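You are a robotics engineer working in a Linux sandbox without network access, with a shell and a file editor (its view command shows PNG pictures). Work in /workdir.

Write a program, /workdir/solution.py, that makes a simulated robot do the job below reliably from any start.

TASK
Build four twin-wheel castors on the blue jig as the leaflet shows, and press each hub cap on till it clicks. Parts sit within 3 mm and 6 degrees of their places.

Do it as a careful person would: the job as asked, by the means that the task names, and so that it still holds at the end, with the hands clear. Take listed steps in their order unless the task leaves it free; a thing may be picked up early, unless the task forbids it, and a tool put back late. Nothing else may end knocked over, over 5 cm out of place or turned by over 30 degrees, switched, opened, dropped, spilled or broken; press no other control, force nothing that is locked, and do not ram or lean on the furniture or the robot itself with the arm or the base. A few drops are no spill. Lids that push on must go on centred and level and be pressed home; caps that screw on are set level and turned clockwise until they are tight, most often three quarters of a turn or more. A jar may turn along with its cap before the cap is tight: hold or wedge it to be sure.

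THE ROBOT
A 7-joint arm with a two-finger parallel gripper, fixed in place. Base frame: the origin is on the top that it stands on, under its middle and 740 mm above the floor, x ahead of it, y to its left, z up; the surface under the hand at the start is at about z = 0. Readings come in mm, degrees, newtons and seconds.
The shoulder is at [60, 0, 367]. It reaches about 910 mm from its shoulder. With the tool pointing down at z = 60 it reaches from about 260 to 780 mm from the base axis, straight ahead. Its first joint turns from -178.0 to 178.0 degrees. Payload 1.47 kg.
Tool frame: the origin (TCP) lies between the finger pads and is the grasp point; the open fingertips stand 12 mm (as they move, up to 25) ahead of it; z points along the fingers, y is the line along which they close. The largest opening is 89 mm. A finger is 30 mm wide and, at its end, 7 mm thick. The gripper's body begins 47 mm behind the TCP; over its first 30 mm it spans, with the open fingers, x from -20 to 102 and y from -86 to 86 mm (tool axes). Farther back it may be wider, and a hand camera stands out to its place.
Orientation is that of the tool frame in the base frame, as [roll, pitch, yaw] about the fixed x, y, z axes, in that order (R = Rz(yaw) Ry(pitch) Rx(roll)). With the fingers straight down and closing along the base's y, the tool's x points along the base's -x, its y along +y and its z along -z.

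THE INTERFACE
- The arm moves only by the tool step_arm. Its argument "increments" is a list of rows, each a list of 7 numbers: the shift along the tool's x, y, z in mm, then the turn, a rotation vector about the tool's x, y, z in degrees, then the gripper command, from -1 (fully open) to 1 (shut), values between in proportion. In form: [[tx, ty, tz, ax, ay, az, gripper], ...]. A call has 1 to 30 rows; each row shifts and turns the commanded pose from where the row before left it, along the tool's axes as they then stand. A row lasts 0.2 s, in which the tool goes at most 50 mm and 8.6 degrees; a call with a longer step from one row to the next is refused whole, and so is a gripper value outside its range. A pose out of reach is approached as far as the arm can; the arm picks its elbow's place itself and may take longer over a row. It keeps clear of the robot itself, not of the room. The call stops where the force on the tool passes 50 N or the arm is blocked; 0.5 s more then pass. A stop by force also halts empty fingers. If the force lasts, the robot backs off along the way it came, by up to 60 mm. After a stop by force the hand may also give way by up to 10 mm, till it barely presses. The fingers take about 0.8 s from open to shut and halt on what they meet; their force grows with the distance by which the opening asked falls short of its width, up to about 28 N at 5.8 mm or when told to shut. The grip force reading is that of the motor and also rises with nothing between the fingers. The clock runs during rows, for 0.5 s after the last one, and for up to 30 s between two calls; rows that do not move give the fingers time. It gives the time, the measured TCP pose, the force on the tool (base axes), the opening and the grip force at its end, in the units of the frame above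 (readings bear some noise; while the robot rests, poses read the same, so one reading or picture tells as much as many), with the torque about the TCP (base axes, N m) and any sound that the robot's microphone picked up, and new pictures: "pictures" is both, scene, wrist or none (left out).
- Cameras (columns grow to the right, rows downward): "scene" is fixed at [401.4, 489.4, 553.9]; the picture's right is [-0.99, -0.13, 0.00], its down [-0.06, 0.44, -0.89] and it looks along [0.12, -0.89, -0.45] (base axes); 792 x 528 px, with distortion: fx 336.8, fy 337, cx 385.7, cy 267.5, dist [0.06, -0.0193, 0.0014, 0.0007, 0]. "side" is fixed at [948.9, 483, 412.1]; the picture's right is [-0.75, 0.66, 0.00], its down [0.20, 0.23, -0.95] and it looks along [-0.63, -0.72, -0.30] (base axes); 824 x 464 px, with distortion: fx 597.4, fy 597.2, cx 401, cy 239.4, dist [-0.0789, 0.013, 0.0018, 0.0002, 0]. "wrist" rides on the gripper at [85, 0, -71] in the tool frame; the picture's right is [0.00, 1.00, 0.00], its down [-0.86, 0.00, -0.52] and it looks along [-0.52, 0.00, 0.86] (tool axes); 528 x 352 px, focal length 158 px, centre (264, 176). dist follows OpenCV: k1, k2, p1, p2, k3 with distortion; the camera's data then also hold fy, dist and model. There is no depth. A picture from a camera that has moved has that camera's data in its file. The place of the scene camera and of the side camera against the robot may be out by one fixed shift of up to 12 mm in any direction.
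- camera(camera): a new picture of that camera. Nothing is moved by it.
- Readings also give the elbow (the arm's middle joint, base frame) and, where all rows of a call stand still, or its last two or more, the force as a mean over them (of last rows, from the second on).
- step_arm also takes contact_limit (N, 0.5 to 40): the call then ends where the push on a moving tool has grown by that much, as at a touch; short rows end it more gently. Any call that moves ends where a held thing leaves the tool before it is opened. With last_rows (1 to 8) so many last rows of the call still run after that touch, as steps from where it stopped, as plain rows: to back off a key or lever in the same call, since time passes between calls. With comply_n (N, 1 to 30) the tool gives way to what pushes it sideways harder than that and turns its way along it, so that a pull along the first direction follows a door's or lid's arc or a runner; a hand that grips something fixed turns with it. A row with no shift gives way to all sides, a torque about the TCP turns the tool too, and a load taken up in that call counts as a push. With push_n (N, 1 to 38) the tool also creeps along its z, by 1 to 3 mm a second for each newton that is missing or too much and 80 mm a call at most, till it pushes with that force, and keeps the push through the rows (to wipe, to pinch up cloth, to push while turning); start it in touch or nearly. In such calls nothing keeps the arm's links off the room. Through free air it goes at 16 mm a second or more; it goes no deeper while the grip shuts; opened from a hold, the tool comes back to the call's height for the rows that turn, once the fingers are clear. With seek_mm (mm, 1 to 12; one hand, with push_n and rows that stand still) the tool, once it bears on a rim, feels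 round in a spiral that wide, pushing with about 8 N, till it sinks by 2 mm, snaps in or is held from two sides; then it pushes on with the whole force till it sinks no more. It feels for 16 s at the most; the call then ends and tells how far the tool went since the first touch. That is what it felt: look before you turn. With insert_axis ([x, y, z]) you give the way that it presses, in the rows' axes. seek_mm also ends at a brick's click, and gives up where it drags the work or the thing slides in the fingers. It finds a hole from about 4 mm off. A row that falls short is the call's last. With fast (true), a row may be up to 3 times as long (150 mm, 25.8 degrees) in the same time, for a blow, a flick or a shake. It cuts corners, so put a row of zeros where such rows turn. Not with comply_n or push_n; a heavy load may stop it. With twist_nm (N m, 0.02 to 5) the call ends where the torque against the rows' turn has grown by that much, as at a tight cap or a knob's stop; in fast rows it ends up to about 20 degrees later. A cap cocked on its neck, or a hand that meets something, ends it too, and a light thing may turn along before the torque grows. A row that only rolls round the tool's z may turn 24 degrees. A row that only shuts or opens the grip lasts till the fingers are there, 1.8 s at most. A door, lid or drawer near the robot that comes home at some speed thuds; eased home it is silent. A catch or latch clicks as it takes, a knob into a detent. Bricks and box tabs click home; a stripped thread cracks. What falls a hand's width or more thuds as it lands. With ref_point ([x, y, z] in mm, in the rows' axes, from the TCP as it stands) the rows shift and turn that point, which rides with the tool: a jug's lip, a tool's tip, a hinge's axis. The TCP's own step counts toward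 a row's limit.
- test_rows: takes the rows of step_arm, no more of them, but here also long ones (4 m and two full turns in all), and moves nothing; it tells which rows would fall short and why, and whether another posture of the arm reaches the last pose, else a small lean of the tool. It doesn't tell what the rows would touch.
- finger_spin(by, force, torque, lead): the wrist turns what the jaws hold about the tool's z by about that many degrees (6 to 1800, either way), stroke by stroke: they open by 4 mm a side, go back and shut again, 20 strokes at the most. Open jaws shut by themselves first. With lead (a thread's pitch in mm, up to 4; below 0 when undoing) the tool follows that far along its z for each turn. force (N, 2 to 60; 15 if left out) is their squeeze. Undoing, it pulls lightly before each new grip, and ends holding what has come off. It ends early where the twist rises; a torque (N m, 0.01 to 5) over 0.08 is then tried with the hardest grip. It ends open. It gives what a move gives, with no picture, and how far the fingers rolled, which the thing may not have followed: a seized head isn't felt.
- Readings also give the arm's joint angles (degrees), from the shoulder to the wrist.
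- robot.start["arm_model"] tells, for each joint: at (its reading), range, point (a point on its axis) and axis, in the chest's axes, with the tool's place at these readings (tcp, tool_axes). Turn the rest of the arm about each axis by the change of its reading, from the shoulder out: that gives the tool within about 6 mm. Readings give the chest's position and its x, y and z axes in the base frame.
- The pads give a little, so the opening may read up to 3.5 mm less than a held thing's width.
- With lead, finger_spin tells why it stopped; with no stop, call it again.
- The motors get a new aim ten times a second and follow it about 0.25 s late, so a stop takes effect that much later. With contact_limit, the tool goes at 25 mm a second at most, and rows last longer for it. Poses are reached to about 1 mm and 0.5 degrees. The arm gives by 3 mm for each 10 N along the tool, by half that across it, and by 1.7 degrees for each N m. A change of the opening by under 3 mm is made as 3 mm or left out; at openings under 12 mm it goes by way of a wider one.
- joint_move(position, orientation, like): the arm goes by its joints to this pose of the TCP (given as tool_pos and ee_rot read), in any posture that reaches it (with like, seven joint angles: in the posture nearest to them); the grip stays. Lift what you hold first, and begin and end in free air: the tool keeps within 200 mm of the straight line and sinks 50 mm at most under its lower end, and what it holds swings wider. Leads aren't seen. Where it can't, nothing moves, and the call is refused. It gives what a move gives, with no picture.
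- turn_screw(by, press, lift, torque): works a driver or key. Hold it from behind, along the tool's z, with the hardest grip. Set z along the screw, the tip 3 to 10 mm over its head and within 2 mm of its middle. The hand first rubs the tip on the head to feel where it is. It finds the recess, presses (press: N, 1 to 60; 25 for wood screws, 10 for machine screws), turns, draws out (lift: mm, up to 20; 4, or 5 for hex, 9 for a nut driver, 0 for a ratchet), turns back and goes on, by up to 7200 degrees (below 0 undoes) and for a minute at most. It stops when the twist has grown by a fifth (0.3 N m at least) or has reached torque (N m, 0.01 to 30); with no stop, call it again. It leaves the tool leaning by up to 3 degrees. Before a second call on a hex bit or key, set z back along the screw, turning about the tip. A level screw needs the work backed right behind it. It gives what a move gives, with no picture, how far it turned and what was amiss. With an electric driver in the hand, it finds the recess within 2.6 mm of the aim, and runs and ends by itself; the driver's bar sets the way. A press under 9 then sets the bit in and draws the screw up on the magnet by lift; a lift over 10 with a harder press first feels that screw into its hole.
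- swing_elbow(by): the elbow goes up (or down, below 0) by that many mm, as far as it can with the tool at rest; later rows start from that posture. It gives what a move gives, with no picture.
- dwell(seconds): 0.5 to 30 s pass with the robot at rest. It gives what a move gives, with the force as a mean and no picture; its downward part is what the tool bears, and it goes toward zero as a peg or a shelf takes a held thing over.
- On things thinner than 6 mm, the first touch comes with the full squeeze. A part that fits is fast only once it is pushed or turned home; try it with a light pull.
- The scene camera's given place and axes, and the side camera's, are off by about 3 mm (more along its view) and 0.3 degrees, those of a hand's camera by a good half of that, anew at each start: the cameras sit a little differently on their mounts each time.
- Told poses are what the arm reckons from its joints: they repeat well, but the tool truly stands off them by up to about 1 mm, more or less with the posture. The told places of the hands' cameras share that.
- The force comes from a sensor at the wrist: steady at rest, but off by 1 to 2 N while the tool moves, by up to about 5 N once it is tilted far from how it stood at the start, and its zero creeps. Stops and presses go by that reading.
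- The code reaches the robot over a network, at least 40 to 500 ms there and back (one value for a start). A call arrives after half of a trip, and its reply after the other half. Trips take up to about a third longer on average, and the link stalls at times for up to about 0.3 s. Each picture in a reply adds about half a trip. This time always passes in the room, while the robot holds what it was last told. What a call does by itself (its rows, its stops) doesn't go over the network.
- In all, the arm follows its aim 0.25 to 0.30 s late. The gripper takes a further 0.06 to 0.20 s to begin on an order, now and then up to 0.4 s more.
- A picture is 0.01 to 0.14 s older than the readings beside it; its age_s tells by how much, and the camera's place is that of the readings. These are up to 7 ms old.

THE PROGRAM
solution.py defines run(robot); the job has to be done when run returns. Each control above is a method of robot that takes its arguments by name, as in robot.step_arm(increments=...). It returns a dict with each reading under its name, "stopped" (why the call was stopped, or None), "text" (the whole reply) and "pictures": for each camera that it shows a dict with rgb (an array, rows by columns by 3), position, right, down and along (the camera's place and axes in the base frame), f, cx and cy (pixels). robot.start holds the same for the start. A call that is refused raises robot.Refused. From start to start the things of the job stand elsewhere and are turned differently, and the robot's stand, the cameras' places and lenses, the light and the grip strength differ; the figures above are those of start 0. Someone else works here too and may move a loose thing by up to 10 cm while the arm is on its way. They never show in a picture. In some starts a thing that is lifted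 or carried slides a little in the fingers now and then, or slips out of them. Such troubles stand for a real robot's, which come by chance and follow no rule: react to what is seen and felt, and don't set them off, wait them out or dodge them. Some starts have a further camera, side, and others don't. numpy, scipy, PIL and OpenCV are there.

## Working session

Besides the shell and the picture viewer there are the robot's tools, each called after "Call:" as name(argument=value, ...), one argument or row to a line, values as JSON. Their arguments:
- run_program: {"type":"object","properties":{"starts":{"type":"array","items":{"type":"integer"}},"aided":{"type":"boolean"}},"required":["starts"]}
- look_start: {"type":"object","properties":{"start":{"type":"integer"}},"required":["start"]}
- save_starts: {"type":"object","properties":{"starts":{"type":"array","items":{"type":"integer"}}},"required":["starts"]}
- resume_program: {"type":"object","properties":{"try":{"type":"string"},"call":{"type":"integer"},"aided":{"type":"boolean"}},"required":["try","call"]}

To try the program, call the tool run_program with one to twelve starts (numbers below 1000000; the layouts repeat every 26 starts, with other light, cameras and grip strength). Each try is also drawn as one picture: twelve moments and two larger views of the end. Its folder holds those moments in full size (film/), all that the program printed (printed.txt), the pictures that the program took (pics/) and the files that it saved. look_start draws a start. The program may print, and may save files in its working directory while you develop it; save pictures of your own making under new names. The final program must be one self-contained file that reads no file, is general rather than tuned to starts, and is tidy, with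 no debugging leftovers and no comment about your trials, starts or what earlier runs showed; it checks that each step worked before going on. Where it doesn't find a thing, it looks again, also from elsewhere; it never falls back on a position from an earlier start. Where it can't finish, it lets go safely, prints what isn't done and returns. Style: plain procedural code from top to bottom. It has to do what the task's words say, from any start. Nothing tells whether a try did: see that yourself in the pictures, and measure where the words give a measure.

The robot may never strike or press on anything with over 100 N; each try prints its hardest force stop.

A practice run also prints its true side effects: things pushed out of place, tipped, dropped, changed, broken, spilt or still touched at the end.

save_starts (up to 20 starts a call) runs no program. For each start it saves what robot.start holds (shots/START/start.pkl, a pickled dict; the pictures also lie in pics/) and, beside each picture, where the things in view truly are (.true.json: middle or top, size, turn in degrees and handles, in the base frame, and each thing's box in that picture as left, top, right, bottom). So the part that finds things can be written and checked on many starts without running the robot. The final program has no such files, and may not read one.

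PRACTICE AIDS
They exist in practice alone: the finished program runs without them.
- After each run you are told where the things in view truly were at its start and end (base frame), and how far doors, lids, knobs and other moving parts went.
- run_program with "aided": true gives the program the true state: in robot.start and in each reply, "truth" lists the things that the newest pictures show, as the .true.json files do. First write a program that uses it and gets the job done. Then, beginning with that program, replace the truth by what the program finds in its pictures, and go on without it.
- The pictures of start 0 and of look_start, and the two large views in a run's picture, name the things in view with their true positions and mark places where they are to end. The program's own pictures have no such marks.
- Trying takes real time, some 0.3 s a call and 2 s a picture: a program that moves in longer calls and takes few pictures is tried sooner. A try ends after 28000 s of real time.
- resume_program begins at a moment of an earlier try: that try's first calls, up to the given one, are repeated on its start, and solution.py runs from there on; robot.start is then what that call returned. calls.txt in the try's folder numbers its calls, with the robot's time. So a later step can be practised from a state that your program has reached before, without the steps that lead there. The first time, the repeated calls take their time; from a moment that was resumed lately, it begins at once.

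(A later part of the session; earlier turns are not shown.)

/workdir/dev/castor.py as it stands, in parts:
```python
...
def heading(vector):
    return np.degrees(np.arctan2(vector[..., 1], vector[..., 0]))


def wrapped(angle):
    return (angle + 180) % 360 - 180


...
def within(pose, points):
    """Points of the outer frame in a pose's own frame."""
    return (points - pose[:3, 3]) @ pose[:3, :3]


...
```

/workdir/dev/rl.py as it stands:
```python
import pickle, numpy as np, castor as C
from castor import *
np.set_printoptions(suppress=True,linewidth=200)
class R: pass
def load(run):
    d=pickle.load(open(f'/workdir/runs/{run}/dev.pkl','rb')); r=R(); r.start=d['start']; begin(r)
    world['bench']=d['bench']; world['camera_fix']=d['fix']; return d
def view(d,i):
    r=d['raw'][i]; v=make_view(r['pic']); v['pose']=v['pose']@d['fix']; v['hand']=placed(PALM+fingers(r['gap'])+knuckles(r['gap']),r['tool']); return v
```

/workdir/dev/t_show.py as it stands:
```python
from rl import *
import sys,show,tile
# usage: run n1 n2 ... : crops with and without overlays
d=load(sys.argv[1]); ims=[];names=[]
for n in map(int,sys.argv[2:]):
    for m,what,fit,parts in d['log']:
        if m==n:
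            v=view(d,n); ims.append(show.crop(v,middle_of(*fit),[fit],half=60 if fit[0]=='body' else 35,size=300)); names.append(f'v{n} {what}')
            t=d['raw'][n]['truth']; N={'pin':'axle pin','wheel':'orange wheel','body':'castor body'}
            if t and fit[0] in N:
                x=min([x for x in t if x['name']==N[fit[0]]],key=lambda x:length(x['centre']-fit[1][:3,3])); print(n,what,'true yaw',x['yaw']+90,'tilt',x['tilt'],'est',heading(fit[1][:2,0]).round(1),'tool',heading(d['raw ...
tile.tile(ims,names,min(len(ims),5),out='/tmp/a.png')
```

Call:
run_program(
  starts=[54,32,39,40,41,47],
  aided=true,
)

```text
start 54: the program ran to its end; ended at 1361 s after 828 calls; force stops 0; side effects: none; picture: runs/025_start54/film.png
truly, at the start (base frame, mm): axle pin middle [724.0, -91.0, 8.0], turned -9.0 degrees; orange wheel middle [510.0, 7.0, 8.0], turned 167.0 degrees; orange wheel middle [525.0, -265.0, 17.0], turned 180.0 degrees; castor body middle [524.0, -362.0, 18.0], turned -180.0 degrees; axle pin middle [45.0, -185.0, 39.0], turned 180.0 degrees; orange wheel middle [254.0, -136.0, 15.0], turned -25.0 degrees; orange wheel middle [215.0, -265.0, 17.0], turned 180.0 degrees; castor body middle [221.0, -368.0, 18.0], turned 158.0 degrees; axle pin middle [736.0, -210.0, 39.0], turned 155.0 degrees; orange wheel middle [659.0, -125.0, 13.0], turned -166.0 degrees; orange wheel middle [610.0, -233.0, 17.0], turned -10.0 degrees; castor body middle [615.0, -328.0, 18.0], turned 108.0 degrees; axle pin middle [45.0, -245.0, 39.0], turned 180.0 degrees; orange wheel middle [133.0, -185.0, 17.0], turned 180.0 degrees; orange wheel middle [133.0, -265.0, 17.0], turned 180.0 degrees; castor body middle [106.0, -377.0,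 18.0], turned 10.0 degrees
truly, at the end (base frame, mm): axle pin middle [416.0, -326.0, 51.0], turned 91.0 degrees; orange wheel middle [417.0, -235.0, 66.0], turned 90.0 degrees; orange wheel middle [416.0, -235.0, 33.0], turned 179.0 degrees; castor body middle [418.0, -219.0, 50.0], turned 0.0 degrees; axle pin middle [324.0, -326.0, 51.0], turned -136.0 degrees; orange wheel middle [324.0, -326.0, 33.0], turned 1.0 degrees; orange wheel middle [324.0, -234.0, 33.0], turned -166.0 degrees; castor body middle [325.0, -218.0, 50.0], turned 0.0 degrees; axle pin middle [416.0, -235.0, 51.0], turned 139.0 degrees; orange wheel middle [416.0, -326.0, 66.0], turned 164.0 degrees; orange wheel middle [416.0, -326.0, 33.0], turned -25.0 degrees; castor body middle [415.0, -342.0, 50.0], turned 176.0 degrees; axle pin middle [324.0, -234.0, 51.0], turned -135.0 degrees; orange wheel middle [324.0, -326.0, 66.0], turned 179.0 degrees; orange wheel middle [325.0, -234.0, 66.0], turned 180.0 degrees; castor body middle [323.0, -342.0, 50.0], turned 179.0 degrees
All four castors are built.
stacks [5, 5, 5, 5] cpu 90 views 109 calls 719

start 32: the program ran to its end; ended at 1290 s after 962 calls; force stops 0; side effects: none; picture: runs/025_start32/film.png
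truly, at the start (base frame, mm): axle pin middle [211.0, 335.0, 39.0], turned 99.0 degrees; orange wheel middle [185.0, 125.0, 17.0], turned -90.0 degrees; orange wheel middle [312.0, 322.0, 17.0], turned 114.0 degrees; castor body middle [362.0, 124.0, 18.0], turned -90.0 degrees; axle pin middle [185.0, -355.0, 39.0], turned -90.0 degrees; orange wheel middle [132.0, -157.0, 15.0], turned -178.0 degrees; orange wheel middle [265.0, -185.0, 17.0], turned -90.0 degrees; castor body middle [359.0, -193.0, 18.0], turned 155.0 degrees; axle pin middle [152.0, 334.0, 39.0], turned 114.0 degrees; orange wheel middle [145.0, 244.0, 17.0], turned -155.0 degrees; orange wheel middle [265.0, 207.0, 17.0], turned -90.0 degrees; castor body middle [362.0, 212.0, 18.0], turned -90.0 degrees; axle pin middle [245.0, -355.0, 39.0], turned -90.0 degrees; orange wheel middle [185.0, -267.0, 17.0], turned -90.0 degrees; orange wheel middle [265.0, -267.0, 17.0], turned -90.0 degrees; castor body middle [362.0, -274.0, 18.0], turned -90.0 degrees
truly, at the end (base frame, mm): axle pin middle [234.0, 17.0, 51.0], turned 43.0 degrees; orange wheel middle [234.0, 17.0, 33.0], turned -88.0 degrees; orange wheel middle [327.0, -76.0, 66.0], turned -135.0 degrees; castor body middle [218.0, 17.0, 50.0], turned 91.0 degrees; axle pin middle [327.0, -76.0, 51.0], turned -28.0 degrees; orange wheel middle [327.0, 17.0, 66.0], turned -135.0 degrees; orange wheel middle [234.0, -76.0, 33.0], turned -76.0 degrees; castor body middle [218.0, -76.0, 50.0], turned 91.0 degrees; axle pin middle [326.0, 17.0, 51.0], turned 45.0 degrees; orange wheel middle [234.0, 17.0, 66.0], turned 147.0 degrees; orange wheel middle [326.0, 17.0, 33.0], turned -120.0 degrees; castor body middle [342.0, 16.0,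 50.0], turned -91.0 degrees; axle pin middle [234.0, -76.0, 51.0], turned -60.0 degrees; orange wheel middle [234.0, -76.0, 66.0], turned -45.0 degrees; orange wheel middle [326.0, -76.0, 33.0], turned -76.0 degrees; castor body middle [343.0, -78.0, 50.0], turned -91.0 degrees
Setback: the arm stopped early (the held thing left the tool; the commanded pose is now the measured one).
All four castors are built.
stacks [5, 5, 5, 5] cpu 100 views 137 calls 825

start 39: the program ran to its end; ended at 1040 s after 726 calls; force stops 0; side effects: none; picture: runs/025_start39/film.png
truly, at the start (base frame, mm): axle pin middle [220.0, -17.0, 39.0], turned -126.0 degrees; orange wheel middle [135.0, -177.0, 15.0], turned -31.0 degrees; orange wheel middle [295.0, -192.0, 17.0], turned 40.0 degrees; castor body middle [386.0, -175.0, 18.0], turned 23.0 degrees; axle pin middle [185.0, -655.0, 39.0], turned -90.0 degrees; orange wheel middle [125.0, -440.0, 13.0], turned -5.0 degrees; orange wheel middle [261.0, -460.0, 17.0], turned 85.0 degrees; castor body middle [362.0, -486.0, 18.0], turned -90.0 degrees; axle pin middle [238.0, 32.0, 39.0], turned 136.0 degrees; orange wheel middle [199.0, -90.0, 17.0], turned 177.0 degrees; orange wheel middle [303.0, 28.0, 17.0], turned 25.0 degrees; castor body middle [391.0, -62.0, 18.0], turned -27.0 degrees; axle pin middle [245.0, -655.0, 39.0], turned -90.0 degrees; orange wheel middle [185.0, -567.0, 17.0], turned -90.0 degrees; orange wheel middle [265.0, -567.0, 17.0], turned -90.0 degrees; castor body middle [362.0, -574.0, 18.0], turned -90.0 degrees
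truly, at the end (base frame, mm): axle pin middle [234.0, -284.0, 51.0], turned 172.0 degrees; orange wheel middle [326.0, -283.0, 33.0], turned -31.0 degrees; orange wheel middle [234.0, -283.0, 33.0], turned 24.0 degrees; castor body middle [218.0, -283.0, 50.0], turned 91.0 degrees; axle pin middle [326.0, -376.0, 51.0], turned -73.0 degrees; orange wheel middle [234.0, -376.0, 66.0], turned -48.0 degrees; orange wheel middle [234.0, -376.0, 33.0], turned 84.0 degrees; castor body middle [218.0, -375.0, 50.0], turned 91.0 degrees; axle pin middle [326.0, -284.0, 51.0], turned 75.0 degrees; orange wheel middle [234.0, -284.0, 66.0], turned 146.0 degrees; orange wheel middle [326.0, -284.0, 66.0], turned -20.0 degrees; castor body middle [343.0, -285.0, 50.0], turned -91.0 degrees; axle pin middle [234.0, -376.0, 51.0], turned -76.0 degrees; orange wheel middle [326.0, -377.0, 66.0], turned -75.0 degrees; orange wheel middle [326.0, -376.0, 33.0], turned -74.0 degrees; castor body middle [342.0, -377.0, 50.0], turned -88.0 degrees
All four castors are built.
stacks [5, 5, 5, 5] cpu 79 views 95 calls 631

start 40: the program ran to its end; ended at 1014 s after 752 calls; force stops 0; side effects: none; picture: runs/025_start40/film.png
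truly, at the start (base frame, mm): axle pin middle [723.0, -163.0, 39.0], turned 25.0 degrees; orange wheel middle [580.0, -143.0, 17.0], turned -32.0 degrees; orange wheel middle [575.0, -265.0, 17.0], turned 180.0 degrees; castor body middle [574.0, -362.0, 18.0], turned -180.0 degrees; axle pin middle [95.0, -185.0, 39.0], turned 180.0 degrees; orange wheel middle [265.0, -185.0, 17.0], turned 180.0 degrees; orange wheel middle [265.0, -265.0, 17.0], turned 180.0 degrees; castor body middle [271.0, -360.0, 18.0], turned 148.0 degrees; axle pin middle [718.0, -261.0, 39.0], turned 22.0 degrees; orange wheel middle [657.0, -185.0, 17.0], turned 180.0 degrees; orange wheel middle [650.0, -291.0, 17.0], turned -94.0 degrees; castor body middle [659.0, -401.0, 18.0], turned 86.0 degrees; axle pin middle [91.0, -270.0, 39.0], turned 22.0 degrees; orange wheel middle [183.0, -185.0, 17.0], turned 180.0 degrees; orange wheel middle [183.0, -265.0, 17.0], turned 180.0 degrees; castor body middle [176.0, -362.0, 18.0], turned -180.0 degrees
truly, at the end (base frame, mm): axle pin middle [467.0, -326.0, 51.0], turned -9.0 degrees; orange wheel middle [467.0, -235.0, 66.0], turned 0.0 degrees; orange wheel middle [466.0, -235.0, 33.0], turned -179.0 degrees; castor body middle [466.0, -219.0, 50.0], turned 3.0 degrees; axle pin middle [374.0, -234.0, 51.0], turned -133.0 degrees; orange wheel middle [375.0, -325.0, 33.0], turned -178.0 degrees; orange wheel middle [374.0, -234.0, 33.0], turned -166.0 degrees; castor body middle [375.0, -218.0, 50.0], turned 0.0 degrees; axle pin middle [466.0, -235.0, 51.0], turned 10.0 degrees; orange wheel middle [467.0, -325.0, 66.0], turned 119.0 degrees; orange wheel middle [466.0, -325.0, 33.0], turned -110.0 degrees; castor body middle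 [466.0, -342.0, 50.0], turned 179.0 degrees; axle pin middle [375.0, -326.0, 51.0], turned 67.0 degrees; orange wheel middle [375.0, -326.0, 66.0], turned 165.0 degrees; orange wheel middle [375.0, -234.0, 66.0], turned 166.0 degrees; castor body middle [374.0, -342.0, 50.0], turned 180.0 degrees
All four castors are built.
stacks [5, 5, 5, 5] cpu 78 views 99 calls 653

start 41: the program ran to its end; ended at 1983 s after 1485 calls; force stops 0; side effects: none; picture: runs/025_start41/film.png
truly, at the start (base frame, mm): axle pin middle [273.0, 389.0, 39.0], turned -175.0 degrees; orange wheel middle [94.0, 331.0, 8.0], turned -21.0 degrees; orange wheel middle [272.0, 310.0, 17.0], turned -178.0 degrees; castor body middle [348.0, 327.0, 18.0], turned 160.0 degrees; axle pin middle [185.0, -155.0, 39.0], turned -90.0 degrees; orange wheel middle [170.0, 22.0, 17.0], turned 18.0 degrees; orange wheel middle [265.0, 15.0, 17.0], turned -90.0 degrees; castor body middle [362.0, 14.0, 18.0], turned -90.0 degrees; axle pin middle [363.0, 590.0, 8.0], turned -179.0 degrees; orange wheel middle [185.0, 407.0, 17.0], turned -90.0 degrees; orange wheel middle [120.0, 494.0, 12.0], turned 48.0 degrees; castor body middle [362.0, 412.0, 18.0], turned -90.0 degrees; axle pin middle [245.0, -155.0, 39.0], turned -90.0 degrees; orange wheel middle [185.0, -67.0, 17.0], turned -90.0 degrees; orange wheel middle [265.0, -67.0, 17.0], turned -90.0 degrees; castor body middle [381.0, -71.0, 18.0], turned 66.0 degrees
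truly, at the end (base frame, mm): axle pin middle [234.0, 124.0, 51.0], turned 143.0 degrees; orange wheel middle [235.0, 217.0, 66.0], turned -96.0 degrees; orange wheel middle [234.0, 217.0, 33.0], turned -178.0 degrees; castor body middle [219.0, 217.0, 50.0], turned 91.0 degrees; axle pin middle [326.0, 124.0, 51.0], turned -15.0 degrees; orange wheel middle [326.0, 125.0, 33.0], turned 34.0 degrees; orange wheel middle [234.0, 124.0, 33.0], turned -59.0 degrees; castor body middle [218.0, 125.0, 50.0], turned 89.0 degrees; axle pin middle [327.0, 216.0, 51.0], turned -68.0 degrees; orange wheel middle [326.0, 216.0, 33.0], turned -120.0 degrees; orange wheel middle [327.0, 216.0, 66.0], turned 45.0 degrees; castor body middle [342.0, 215.0, 50.0], turned -91.0 degrees; axle pin middle [234.0, 217.0, 51.0], turned 1.0 degrees; orange wheel middle [327.0, 125.0, 66.0], turned -60.0 degrees; orange wheel middle [234.0, 124.0, 66.0], turned -60.0 degrees; castor body middle [342.0, 123.0, 50.0], turned -90.0 degrees
Setback: the arm stopped early (the held thing left the tool; the commanded pose is now the measured one).
Setback: the arm stopped early (stopped in row 5: the held thing left the tool; the commanded pose is now the measured one).
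Setback: the cap did not go onto the pin.
Setback: the arm stopped early (the held thing left the tool; the commanded pose is now the measured one).
All four castors are built.
stacks [5, 5, 5, 5] cpu 230 views 229 calls 1256

start 47: the program ran to its end; ended at 1185 s after 860 calls; force stops 0; side effects: none; picture: runs/025_start47/film.png
truly, at the start (base frame, mm): axle pin middle [183.0, 472.0, 39.0], turned -15.0 degrees; orange wheel middle [120.0, 322.0, 13.0], turned 102.0 degrees; orange wheel middle [265.0, 325.0, 17.0], turned -90.0 degrees; castor body middle [362.0, 324.0, 18.0], turned -90.0 degrees; axle pin middle [185.0, -155.0, 39.0], turned -90.0 degrees; orange wheel middle [185.0, 15.0, 17.0], turned -90.0 degrees; orange wheel middle [249.0, 17.0, 17.0], turned 91.0 degrees; castor body middle [379.0, 41.0, 18.0], turned 85.0 degrees; axle pin middle [378.0, 587.0, 8.0], turned -179.0 degrees; orange wheel middle [276.0, 550.0, 14.0], turned 89.0 degrees; orange wheel middle [265.0, 407.0, 17.0], turned -90.0 degrees; castor body middle [362.0, 412.0, 18.0], turned -90.0 degrees; axle pin middle [302.0, -244.0, 8.0], turned -8.0 degrees; orange wheel middle [185.0, -67.0, 17.0], turned -90.0 degrees; orange wheel middle [265.0, -67.0, 17.0], turned -90.0 degrees; castor body middle [381.0, -45.0, 18.0], turned -43.0 degrees
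truly, at the end (base frame, mm): axle pin middle [235.0, 216.0, 51.0], turned -47.0 degrees; orange wheel middle [235.0, 216.0, 66.0], turned 115.0 degrees; orange wheel middle [235.0, 216.0, 33.0], turned -102.0 degrees; castor body middle [219.0, 217.0, 50.0], turned 88.0 degrees; axle pin middle [234.0, 124.0, 51.0], turned -14.0 degrees; orange wheel middle [326.0, 125.0, 33.0], turned -59.0 degrees; orange wheel middle [234.0, 124.0, 33.0], turned 129.0 degrees; castor body middle [218.0, 125.0, 50.0], turned 88.0 degrees; axle pin middle [326.0, 216.0, 51.0], turned -60.0 degrees; orange wheel middle [326.0, 216.0, 66.0], turned 15.0 degrees; orange wheel middle [325.0, 216.0, 33.0], turned -104.0 degrees; castor body middle [341.0, 215.0, 50.0], turned -89.0 degrees; axle pin middle [326.0, 124.0, 51.0], turned 164.0 degrees; orange wheel middle [326.0, 124.0, 66.0], turned -60.0 degrees; orange wheel middle [234.0, 124.0, 66.0], turned -60.0 degrees; castor body middle [342.0, 124.0, 50.0], turned -90.0 degrees
All four castors are built.
stacks [5, 5, 5, 5] cpu 99 views 113 calls 747
```

```bash
cd /workdir/runs; for s in 54 40 47; do echo == $s; grep -E "align|check [23] ->" 025_start$s/log.txt | cut -c1-170; done
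```

```text
== 54
 642.2 v55 check 2 -> 3 [  0.  -9. -18.  50.  17.] [ 0.2 -0.1] 0.6 | true-est [0.4, 1.1, 0.4]
 689.6 v58 check 2 -> 3 [  0.  -7. -20.  51.  18.] [-0.   0.1] -0.2 | true-est [0.7, 0.2, 0.4]
 734.4 v61 check 2 -> 3 [  0. -11.  -5.  60.  16.] [0.6 0.6] -0.7 | true-est [1.0, 2.0, 0.4]
 773.5 v64 check 2 -> 3 [ 0. -4. -5. 58. 26.] [0.4 0.4] -0.0 | true-est [0.9, 1.6, 0.4]
 798.3 v67 align 0 0.3 | true-est [-0.5, 1.0, 0.4]
 838.0 v70 check 3 -> 4 [  0. -28. -26.  33.  95.] [0.2 0.1] -0.0 | true-est [0.1, -0.5, -0.2]
 857.4 v73 align 1 -0.7 | true-est [-0.2, 1.2, 0.4]
 894.3 v76 check 3 -> 4 [  0. -32. -34.  32.  94.] [0.4 0.3] -0.0 | true-est [0.1, -0.2, -0.2]
 913.8 v79 align 2 -0.2 | true-est [1.2, 1.3, 0.4]
 954.8 v82 check 3 -> 4 [  0. -21. -35.  33. 101.] [0.5 0.1] 0.0 | true-est [0.1, -0.3, -0.2]
 975.8 v85 align 3 0.4 | true-est [1.1, 1.0, 0.4]
1020.6 v88 check 3 -> 4 [  0. -28. -48.  31. 107.] [ 0.6 -0.5] 0.0 | true-est [-0.1, -0.2, -0.2]
== 40
 444.4 v45 check 2 -> 3 [ 0. -8. -5. 67.  6.] [ 0.2 -0.3] -0.4 | true-est [1.4, 1.2, 0.4]
 480.8 v48 check 2 -> 3 [  0. -14. -26.  47.   6.] [-0.8  0.1] -3.1 | true-est [0.1, -1.5, 0.4]
 515.0 v51 check 2 -> 3 [  0. -10. -13.  53.  12.] [0.4 0.1] -0.6 | true-est [0.5, 0.4, 0.4]
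 548.8 v54 check 2 -> 3 [  0. -10.  -7.  55.  24.] [ 0.4 -0. ] -1.3 | true-est [1.0, -0.3, 0.4]
 569.5 v57 align 0 0.4 | true-est [-1.9, -1.1, 0.4]
 602.5 v60 check 3 -> 4 [  0. -30. -30.  40. 102.] [-0.3  0. ] -0.0 | true-est [1.7, -0.1, -0.2]
 620.1 v63 align 1 -3.2 | true-est [-0.7, -1.2, 0.4]
 655.5 v67 align 1 -0.2 | true-est [-0.8, -0.6, 0.4]
 685.8 v70 check 3 -> 4 [  0. -24. -35.  31.  88.] [-0.5  0. ] 0.0 | true-est [1.0, -0.9, -0.2]
 705.1 v73 align 2 -0.3 | true-est [0.0, -0.5, 0.4]
 738.4 v76 check 3 -> 4 [  0. -21. -38.  29. 106.] [0.7 0.3] -0.0 | true-est [1.4, 0.1, -0.2]
 756.0 v79 align 3 -2.0 | true-est [0.9, -0.1, 0.4]
 789.7 v82 check 3 -> 4 [  0. -26. -39.  33.  97.] [0.1 0.5] -0.0 | true-est [1.1, 0.8, -0.2]
== 47
 652.1 v63 check 2 -> 3 [  0.  -5. -13.  46.  15.] [0.1 0.1] -1.2 | true-est [-0.4, -0.4, 0.4]
 692.3 v66 check 2 -> 3 [  0. -19. -25.  45.   3.] [ 0.  -0.1] 0.2 | true-est [0.4, -0.6, 0.4]
 725.5 v69 check 2 -> 3 [  0.  -7. -14.  52.  13.] [-0.1  0.3] -0.3 | true-est [0.6, 0.0, 0.4]
 758.0 v72 check 2 -> 3 [  0.  -7. -14.  50.  15.] [-0.1 -0.3] 1.1 | true-est [0.1, 0.6, 0.4]
 775.0 v75 align 0 -1.7 | true-est [-1.0, -0.6, 0.4]
 806.9 v78 check 3 -> 4 [  0. -29. -35.  35. 102.] [-0.2  0.2] 0.0 | true-est [1.3, -0.0, -0.2]
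 825.2 v81 align 1 -0.1 | true-est [-0.8, -0.6, 0.4]
 861.0 v84 check 3 -> 4 [  0. -30. -37.  30.  95.] [1.2 1. ] 0.0 | true-est [0.5, 0.0, -0.2]
 878.1 v87 align 2 0.4 | true-est [-0.0, 0.0, 0.4]
 912.4 v90 check 3 -> 4 [  0. -30. -37.  28. 110.] [0.2 0.7] 0.0 | true-est [0.9, 0.7, -0.2]
 929.0 v93 align 3 0.9 | true-est [0.7, -0.6, 0.4]
 965.3 v96 check 3 -> 4 [  0. -16. -13.  33.  93.] [-0.5 -0.1] 0.0 | true-est [0.2, 1.2, -0.2]
```

```bash
cd /workdir/runs; grep -n -E "TROUBLE|STOCK" 025_start41/log.txt | cut -c1-200; awk '/PLAN . cap|STAGE cap/{f=1} f' 025_start41/log.txt | cut -c1-190 | head -120
```

```text
3: 142.3 v20 STOCK lacking [0, 0, 0, 0] fix [-0.6  0.3  3.1]
7: 161.6 v21 TROUBLE RuntimeError('the arm stopped early (the held thing left the tool; the commanded pose is now the measured one)') 
14: 369.4 v51 STOCK lacking [0, 0, 0, 0] fix [-0.6  0.3  3.1]
50: 510.1 v64 TROUBLE RuntimeError('the arm stopped early (stopped in row 5: the held thing left the tool; the commanded pose is now the measured one)') 
58: 743.1 v97 STOCK lacking [0, 0, 0, 0] fix [-0.6  0.3  3.1]
182:1489.2 v169 TROUBLE RuntimeError('the cap did not go onto the pin') 
188:1644.8 v193 STOCK lacking [0, 0, 0, 0] fix [-0.6  0.3  3.1]
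212:1772.8 v202 TROUBLE RuntimeError('the arm stopped early (the held thing left the tool; the commanded pose is now the measured one)') 
215:1880.4 v220 STOCK lacking [0, 0, 0, 0] fix [-0.6  0.3  3.1]
1363.1 v157 PLAN 0 cap [ 283. -151.    9.] cost 38.6 [ 4. -1. 10.] [-5.  1. 10.] -30
1370.8 v158 track cap 0.57 [ 1.1 -0.4 -0. ] [-0. -0.  0.]
1377.4 v158 grip cap 24.0 27.9 [0.1 0.  0.2]
1384.0 v159 held cap [0.34 0.34] [-0.2  0.2 -0. ] [-0.2  0.2 -0. ] [0.  0.6 0. ] [0.  0.6 0. ] 
1390.2 v159 feel [0.7 0.4 0.3] [0.1 0.2 0.6]
1392.7 v160 held cap [0.37 0.37] [0.3 0.1 0. ] [0.3 0.1 0. ] [ 0.   0.7 -0. ] [ 0.   0.7 -0. ] 
1398.2 v160 thread cap [1.  0.7 1.1] [0.  0.1 0.9] True 
1401.0 v161 check 4 -> 5 [  0. -36. -29.  19.  85.] [ 0.4 -0. ] 0.0
1408.1 v161 touch [0.2 0.2 0.8] [0.  0.  0.9] lean 10
1411.5 v161 press [ 1.   0.5 -0.6] [-1.2 -1.  -5.2] [-0.6 -0.8 13.4] snap
1413.5 v161 PLAN 1 cap [215. 518.   9.] cost 28.0 [ 2. -0. -0.] [-6. -0.  0.] 75
1422.6 v162 track cap 0.56 [ 0.3  0.6 -0. ] [ 0. -0.  0.]
1429.1 v162 grip cap 24.0 27.8 [0.  0.4 0.3]
1435.3 v163 held cap [0.31 0.31] [0.3 0.2 0. ] [0.3 0.2 0. ] [-0. -0. -0.] [-0. -0. -0.] 
1442.9 v163 feel [-0.2 -0.7 -1.7] [-0.3 -0.3  0.6]
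1445.4 v164 held cap [0.2 0.2] [-0.5  0.1 -0. ] [-0.5  0.1 -0. ] [ 0.  0. -0.] [ 0.  0. -0.] 
1450.1 v164 thread cap [0.5 0.2 6.4] [-0.5 -0.2  0.6] True 
1453.0 v165 held cap [0.18 0.18] [-0.4  0.   0. ] [-0.4  0.   0. ] [-0.  -0.1 -0. ] [-0.  -0.1 -0. ] 
1457.7 v165 thread cap [0.2 0.3 6.3] [ 0.1 -0.1  0.4] True 
1460.6 v166 held cap [0.22 0.22] [-0.4  0.1  0. ] [-0.4  0.1  0. ] [ 0.  -0.1  0. ] [ 0.  -0.1  0. ] 
1465.2 v166 thread cap [2.3 0.2 6.4] [-0.3 -0.4  0.7] True 
1468.2 v167 held cap [0.24 0.24] [-0.2 -0.1  0. ] [-0.2 -0.1  0. ] [ 0.  0. -0.] [ 0.  0. -0.] 
1472.6 v167 thread cap [0.4 2.  6.5] [-0.4 -0.1  0.5] True 
1475.6 v168 held cap [0.2 0.2] [-0.3 -0.   0. ] [-0.3 -0.   0. ] [-0.  -0.2  0. ] [-0.  -0.2  0. ] 
1480.4 v168 thread cap [-2.  -0.   6.2] [ 0.  -0.1  0.9] True 
1483.5 v169 held cap [0.26 0.26] [-0.1 -0.1  0. ] [-0.1 -0.1  0. ] [ 0.  -0.1 -0. ] [ 0.  -0.1 -0. ] 
1488.0 v169 thread cap [-0.2 -1.7  6.4] [0.1 0.  0.7] True 
1489.2 v169 TROUBLE RuntimeError('the cap did not go onto the pin') 
1500.2 v169 down [ 0.6 -0.3  6.7]
1522.2 v172 check 4 -> 4 [  0. -67. -85. 104. 273.] [0.1 0.6] 0.0 | true-est [-0.0, 1.2, -0.2]
1544.1 v175 check 4 -> 4 [  0. -69. -87.  92. 272.] [-0.6 -0.3] -0.0 | true-est [-0.8, 0.9, -0.2]
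1563.5 v178 check 4 -> 4 [  0. -70. -98.  90. 265.] [ 1.1 -0.5] 0.0 | true-est [-0.4, 1.4, -0.2]
1644.8 v193 insp cap 0.56 -> cap 0.63 tilt 45.0 [-15. 374.  12.]
1644.8 v193 STOCK lacking [0, 0, 0, 0] fix [-0.6  0.3  3.1]
1644.8 v193 PLAN 1 cap [321. 372.   9.] cost 28.0 [ 5. -0. -0.] [-6. -0.  0.] 60
1652.7 v194 track cap 0.61 [ 0.2  0.9 -0. ] [ 0. -0.  0.]
1659.2 v194 grip cap 23.6 28.6 [ 0.2 -0.1  0.2]
1663.5 v195 held cap [0.29 0.29] [-0.7  0.2  0. ] [-0.7  0.2  0. ] [0.  0.2 0. ] [0.  0.2 0. ] 
1669.5 v195 feel [0.  0.5 0.1] [0.  0.  0.4]
1672.1 v196 held cap [0.34 0.34] [-0.5  0.3  0. ] [-0.5  0.3  0. ] [0.  0.2 0. ] [0.  0.2 0. ] 
1677.7 v196 thread cap [0.4 0.6 1.4] [0.5 0.3 1. ] True 
1680.7 v197 check 4 -> 5 [  0. -30. -27.  28.  88.] [-0.   0.5] -0.0
1687.9 v197 touch [ 0.2 -0.5  0.6] [ 0.  -0.1  0.5] lean 0
1694.6 v197 press [ 0.7  0.9 -1.2] [ -2.4  -2.9 -11.4] [-1.1 -3.9 26.7] snap
1696.8 v197 PLAN 2 cap [ 384. -200.    9.] cost 28.0 [ 2. -0.  0.] [ 5. -0.  0.] -30
1704.8 v198 track cap 0.65 [ 0.9 -0.3 -0. ] [-0. -0.  0.]
1711.3 v198 grip cap 24.4 28.1 [ 0.2 -0.3  0.4]
1719.0 v199 held cap [0.36 0.36] [-0.   0.2  0. ] [-0.   0.2  0. ] [ 0.   0.4 -0. ] [ 0.   0.4 -0. ] 
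1725.2 v199 feel [ 0.2 -0.1  0.1] [0.1 0.  0.1]
1728.0 v200 held cap [0.33 0.33] [0.4 0.  0. ] [0.4 0.  0. ] [ 0.   0.5 -0. ] [ 0.   0.5 -0. ] 
1733.4 v200 thread cap [0.1 0.2 0.8] [0.1 0.5 0.8] True 
1736.7 v201 check 4 -> 5 [  0. -32. -33.  11.  82.] [-0.  -0.1] 0.0
1744.1 v201 touch [0.4 0.  0.7] [-0.4 -0.2  1.1] lean 0
1749.1 v201 press [ 0.7  0.3 -0.8] [-2.  -0.8 -8.3] [-1.5 -0.7 18.4] snap
1751.1 v201 STAGE cap [265. 539.   8.] 45 cost 29.1 [22. -5. 13.] [ 80. 449.   6.] 30 [ 3. -0. -0.]
1761.3 v202 track cap 0.64 [-0.1 -0.1 -0. ] [-0. -0.  0.]
1768.0 v202 grip cap 24.0 27.9 [0.1 0.3 0.3]
1772.8 v202 TROUBLE RuntimeError('the arm stopped early (the held thing left the tool; the commanded pose is now the measured one)') 
1797.7 v205 check 4 -> 4 [  0. -73. -94.  86. 265.] [ 1.1 -0.4] 0.0 | true-est [-0.4, 1.2, -0.2]
1880.4 v220 insp cap 0.41 -> cap 0.62 tilt 92.0 [-219.  370.   12.]
1880.4 v220 STOCK lacking [0, 0, 0, 0] fix [-0.6  0.3  3.1]
1880.4 v220 STAGE cap [ 67. 538.  12.] 92 cost 51.1 [ 84. -12.   1.] [ 60. 549.   6.] 30 [ -0.  -0. -50.]
1886.4 v221 track cap 0.25 [-0.8 -0.1 -0. ] [-0.   0.2 -0. ]
1892.9 v221 grip cap 23.2 28.2 [ 0.1 -0.2  0.1]
REFUSED joint it found no way there; nothing moved
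1905.1 v221 down [-0.7 -0.1 -0.3]
1927.4 v224 insp cap 0 -> cap 0.58 tilt 0.0 [-217.  381.    6.]
1927.4 v224 PLAN 3 cap [ 63. 550.  -0.] cost 28.0 [ 0. -0.  0.] [ 6. -0.  0.] 90
1934.4 v225 track cap 0.59 [ 0.2  1.2 -0. ] [ 0. -0.  0.]
1941.2 v225 grip cap 23.6 27.8 [ 0.   0.  -0.2]
1949.2 v226 held cap [0.38 0.38] [-0.8  0.4  0. ] [-0.8  0.4  0. ] [-0.   0.4  0. ] [-0.   0.4  0. ] 
1955.4 v226 feel [ 0.4  0.3 -0. ] [-0.2  0.1  0.3]
1957.9 v227 held cap [0.31 0.31] [-0.2  0.1  0. ] [-0.2  0.1  0. ] [ 0.   0.4 -0. ] [ 0.   0.4 -0. ] 
1963.6 v227 thread cap [0.6 1.  1.4] [0.6 0.2 1.6] True 
1966.7 v228 check 4 -> 5 [  0. -30. -20.  25.  83.] [ 0.6 -0.1] 0.0
1973.9 v228 touch [0.4 0.2 0.9] [-0.3  0.   1. ] lean 0
1978.1 v228 press [-0.1  0.5 -0.8] [-0.7 -0.7 -6.6] [-2.6 -1.7 15.4] snap
```

```bash
cd /workdir/dev; cat > t_yaw2.py <<'EOF'
from rl import *
import sys
for run in sys.argv[1:]:
    d=load(run); last={}
    print(run)
    ev={}
    for e in d['log']:
        if not isinstance(e[0],tuple): ev.setdefault(e[0],[]).append(e[1]+':'+e[2][0])
    for i,r in enumerate(d['raw']):
        for x in r['truth'] or []:
            if x['name']=='castor body' and abs(x['centre'][2]-50)<2:
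                p=within(d['bench'],np.array(x['centre'])); 
                if np.abs(p[:2]).max()>75: continue
                place=2*(p[0]>0)+(p[1]>0); err=wrapped(x['yaw']+90-heading(d['bench'][:2,0])-(0 if p[0]>0 else 180))
                if place not in last or abs(err-last[place])>0.5: print('  v',i,'place',place,'err',round(err,1),ev.get(i-1),'->',ev.get(i))
                last[place]=err
EOF
python3 t_yaw2.py 025_start54 025_start40 025_start47 025_start39 022_start49; python3 t_show.py 025_start41 159 162 163 164 165 169
```

```text
025_start54
  v 55 place 0 err 0.1 ['held:body'] -> ['check:body']
  v 58 place 1 err 0.1 ['held:body'] -> ['check:body']
  v 61 place 2 err 0.1 ['held:body'] -> ['check:body']
  v 64 place 3 err 0.1 ['held:body'] -> ['check:body']
  v 93 place 3 err -2.9 ['check:cap'] -> ['track:cap']
  v 101 place 2 err -0.9 ['check:cap'] -> ['track:cap']
025_start40
  v 45 place 0 err 1.0 ['held:body'] -> ['check:body']
  v 48 place 1 err -3.0 ['held:body'] -> ['check:body']
  v 51 place 2 err -0.0 ['held:body'] -> ['check:body']
  v 54 place 3 err -1.0 ['held:body'] -> ['check:body']
  v 60 place 0 err -0.0 ['held:wheel'] -> ['check:wheel']
  v 65 place 1 err -0.0 ['held:body'] -> None
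  v 70 place 1 err 2.0 ['held:wheel'] -> ['check:wheel']
  v 90 place 1 err 3.0 ['held:cap'] -> ['check:cap']
025_start47
  v 63 place 0 err -1.1 ['held:body'] -> ['check:body']
  v 66 place 1 err -0.1 ['held:body'] -> ['check:body']
  v 69 place 2 err -0.1 ['held:body'] -> ['check:body']
  v 72 place 3 err 0.9 ['held:body'] -> ['check:body']
  v 78 place 0 err -2.1 ['held:wheel'] -> ['check:wheel']
  v 84 place 1 err -2.1 ['held:wheel'] -> ['check:wheel']
025_start39
  v 45 place 0 err 1.1 ['held:body'] -> ['check:body']
  v 48 place 1 err 1.1 ['held:body'] -> ['check:body']
  v 51 place 2 err 0.1 ['held:body'] -> ['check:body']
  v 54 place 3 err -1.9 ['held:body'] -> ['check:body']
  v 72 place 2 err 2.1 ['held:wheel'] -> ['check:wheel']
  v 78 place 3 err -0.9 ['held:wheel'] -> ['check:wheel']
022_start49
  v 78 place 0 err 0.2 ['held:body'] -> ['check:body']
  v 81 place 1 err 0.2 ['held:body'] -> ['check:body']
  v 84 place 2 err 0.2 ['held:body'] -> ['check:body']
  v 87 place 3 err -0.8 ['held:body'] -> ['check:body']
  v 93 place 0 err 1.2 ['held:wheel'] -> ['check:wheel']
  v 105 place 2 err -2.8 ['held:wheel'] -> ['check:wheel']
  v 120 place 1 err 1.2 ['check:cap'] -> ['track:cap']
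  v 123 place 2 err -3.8 ['held:cap'] -> ['check:cap']
```

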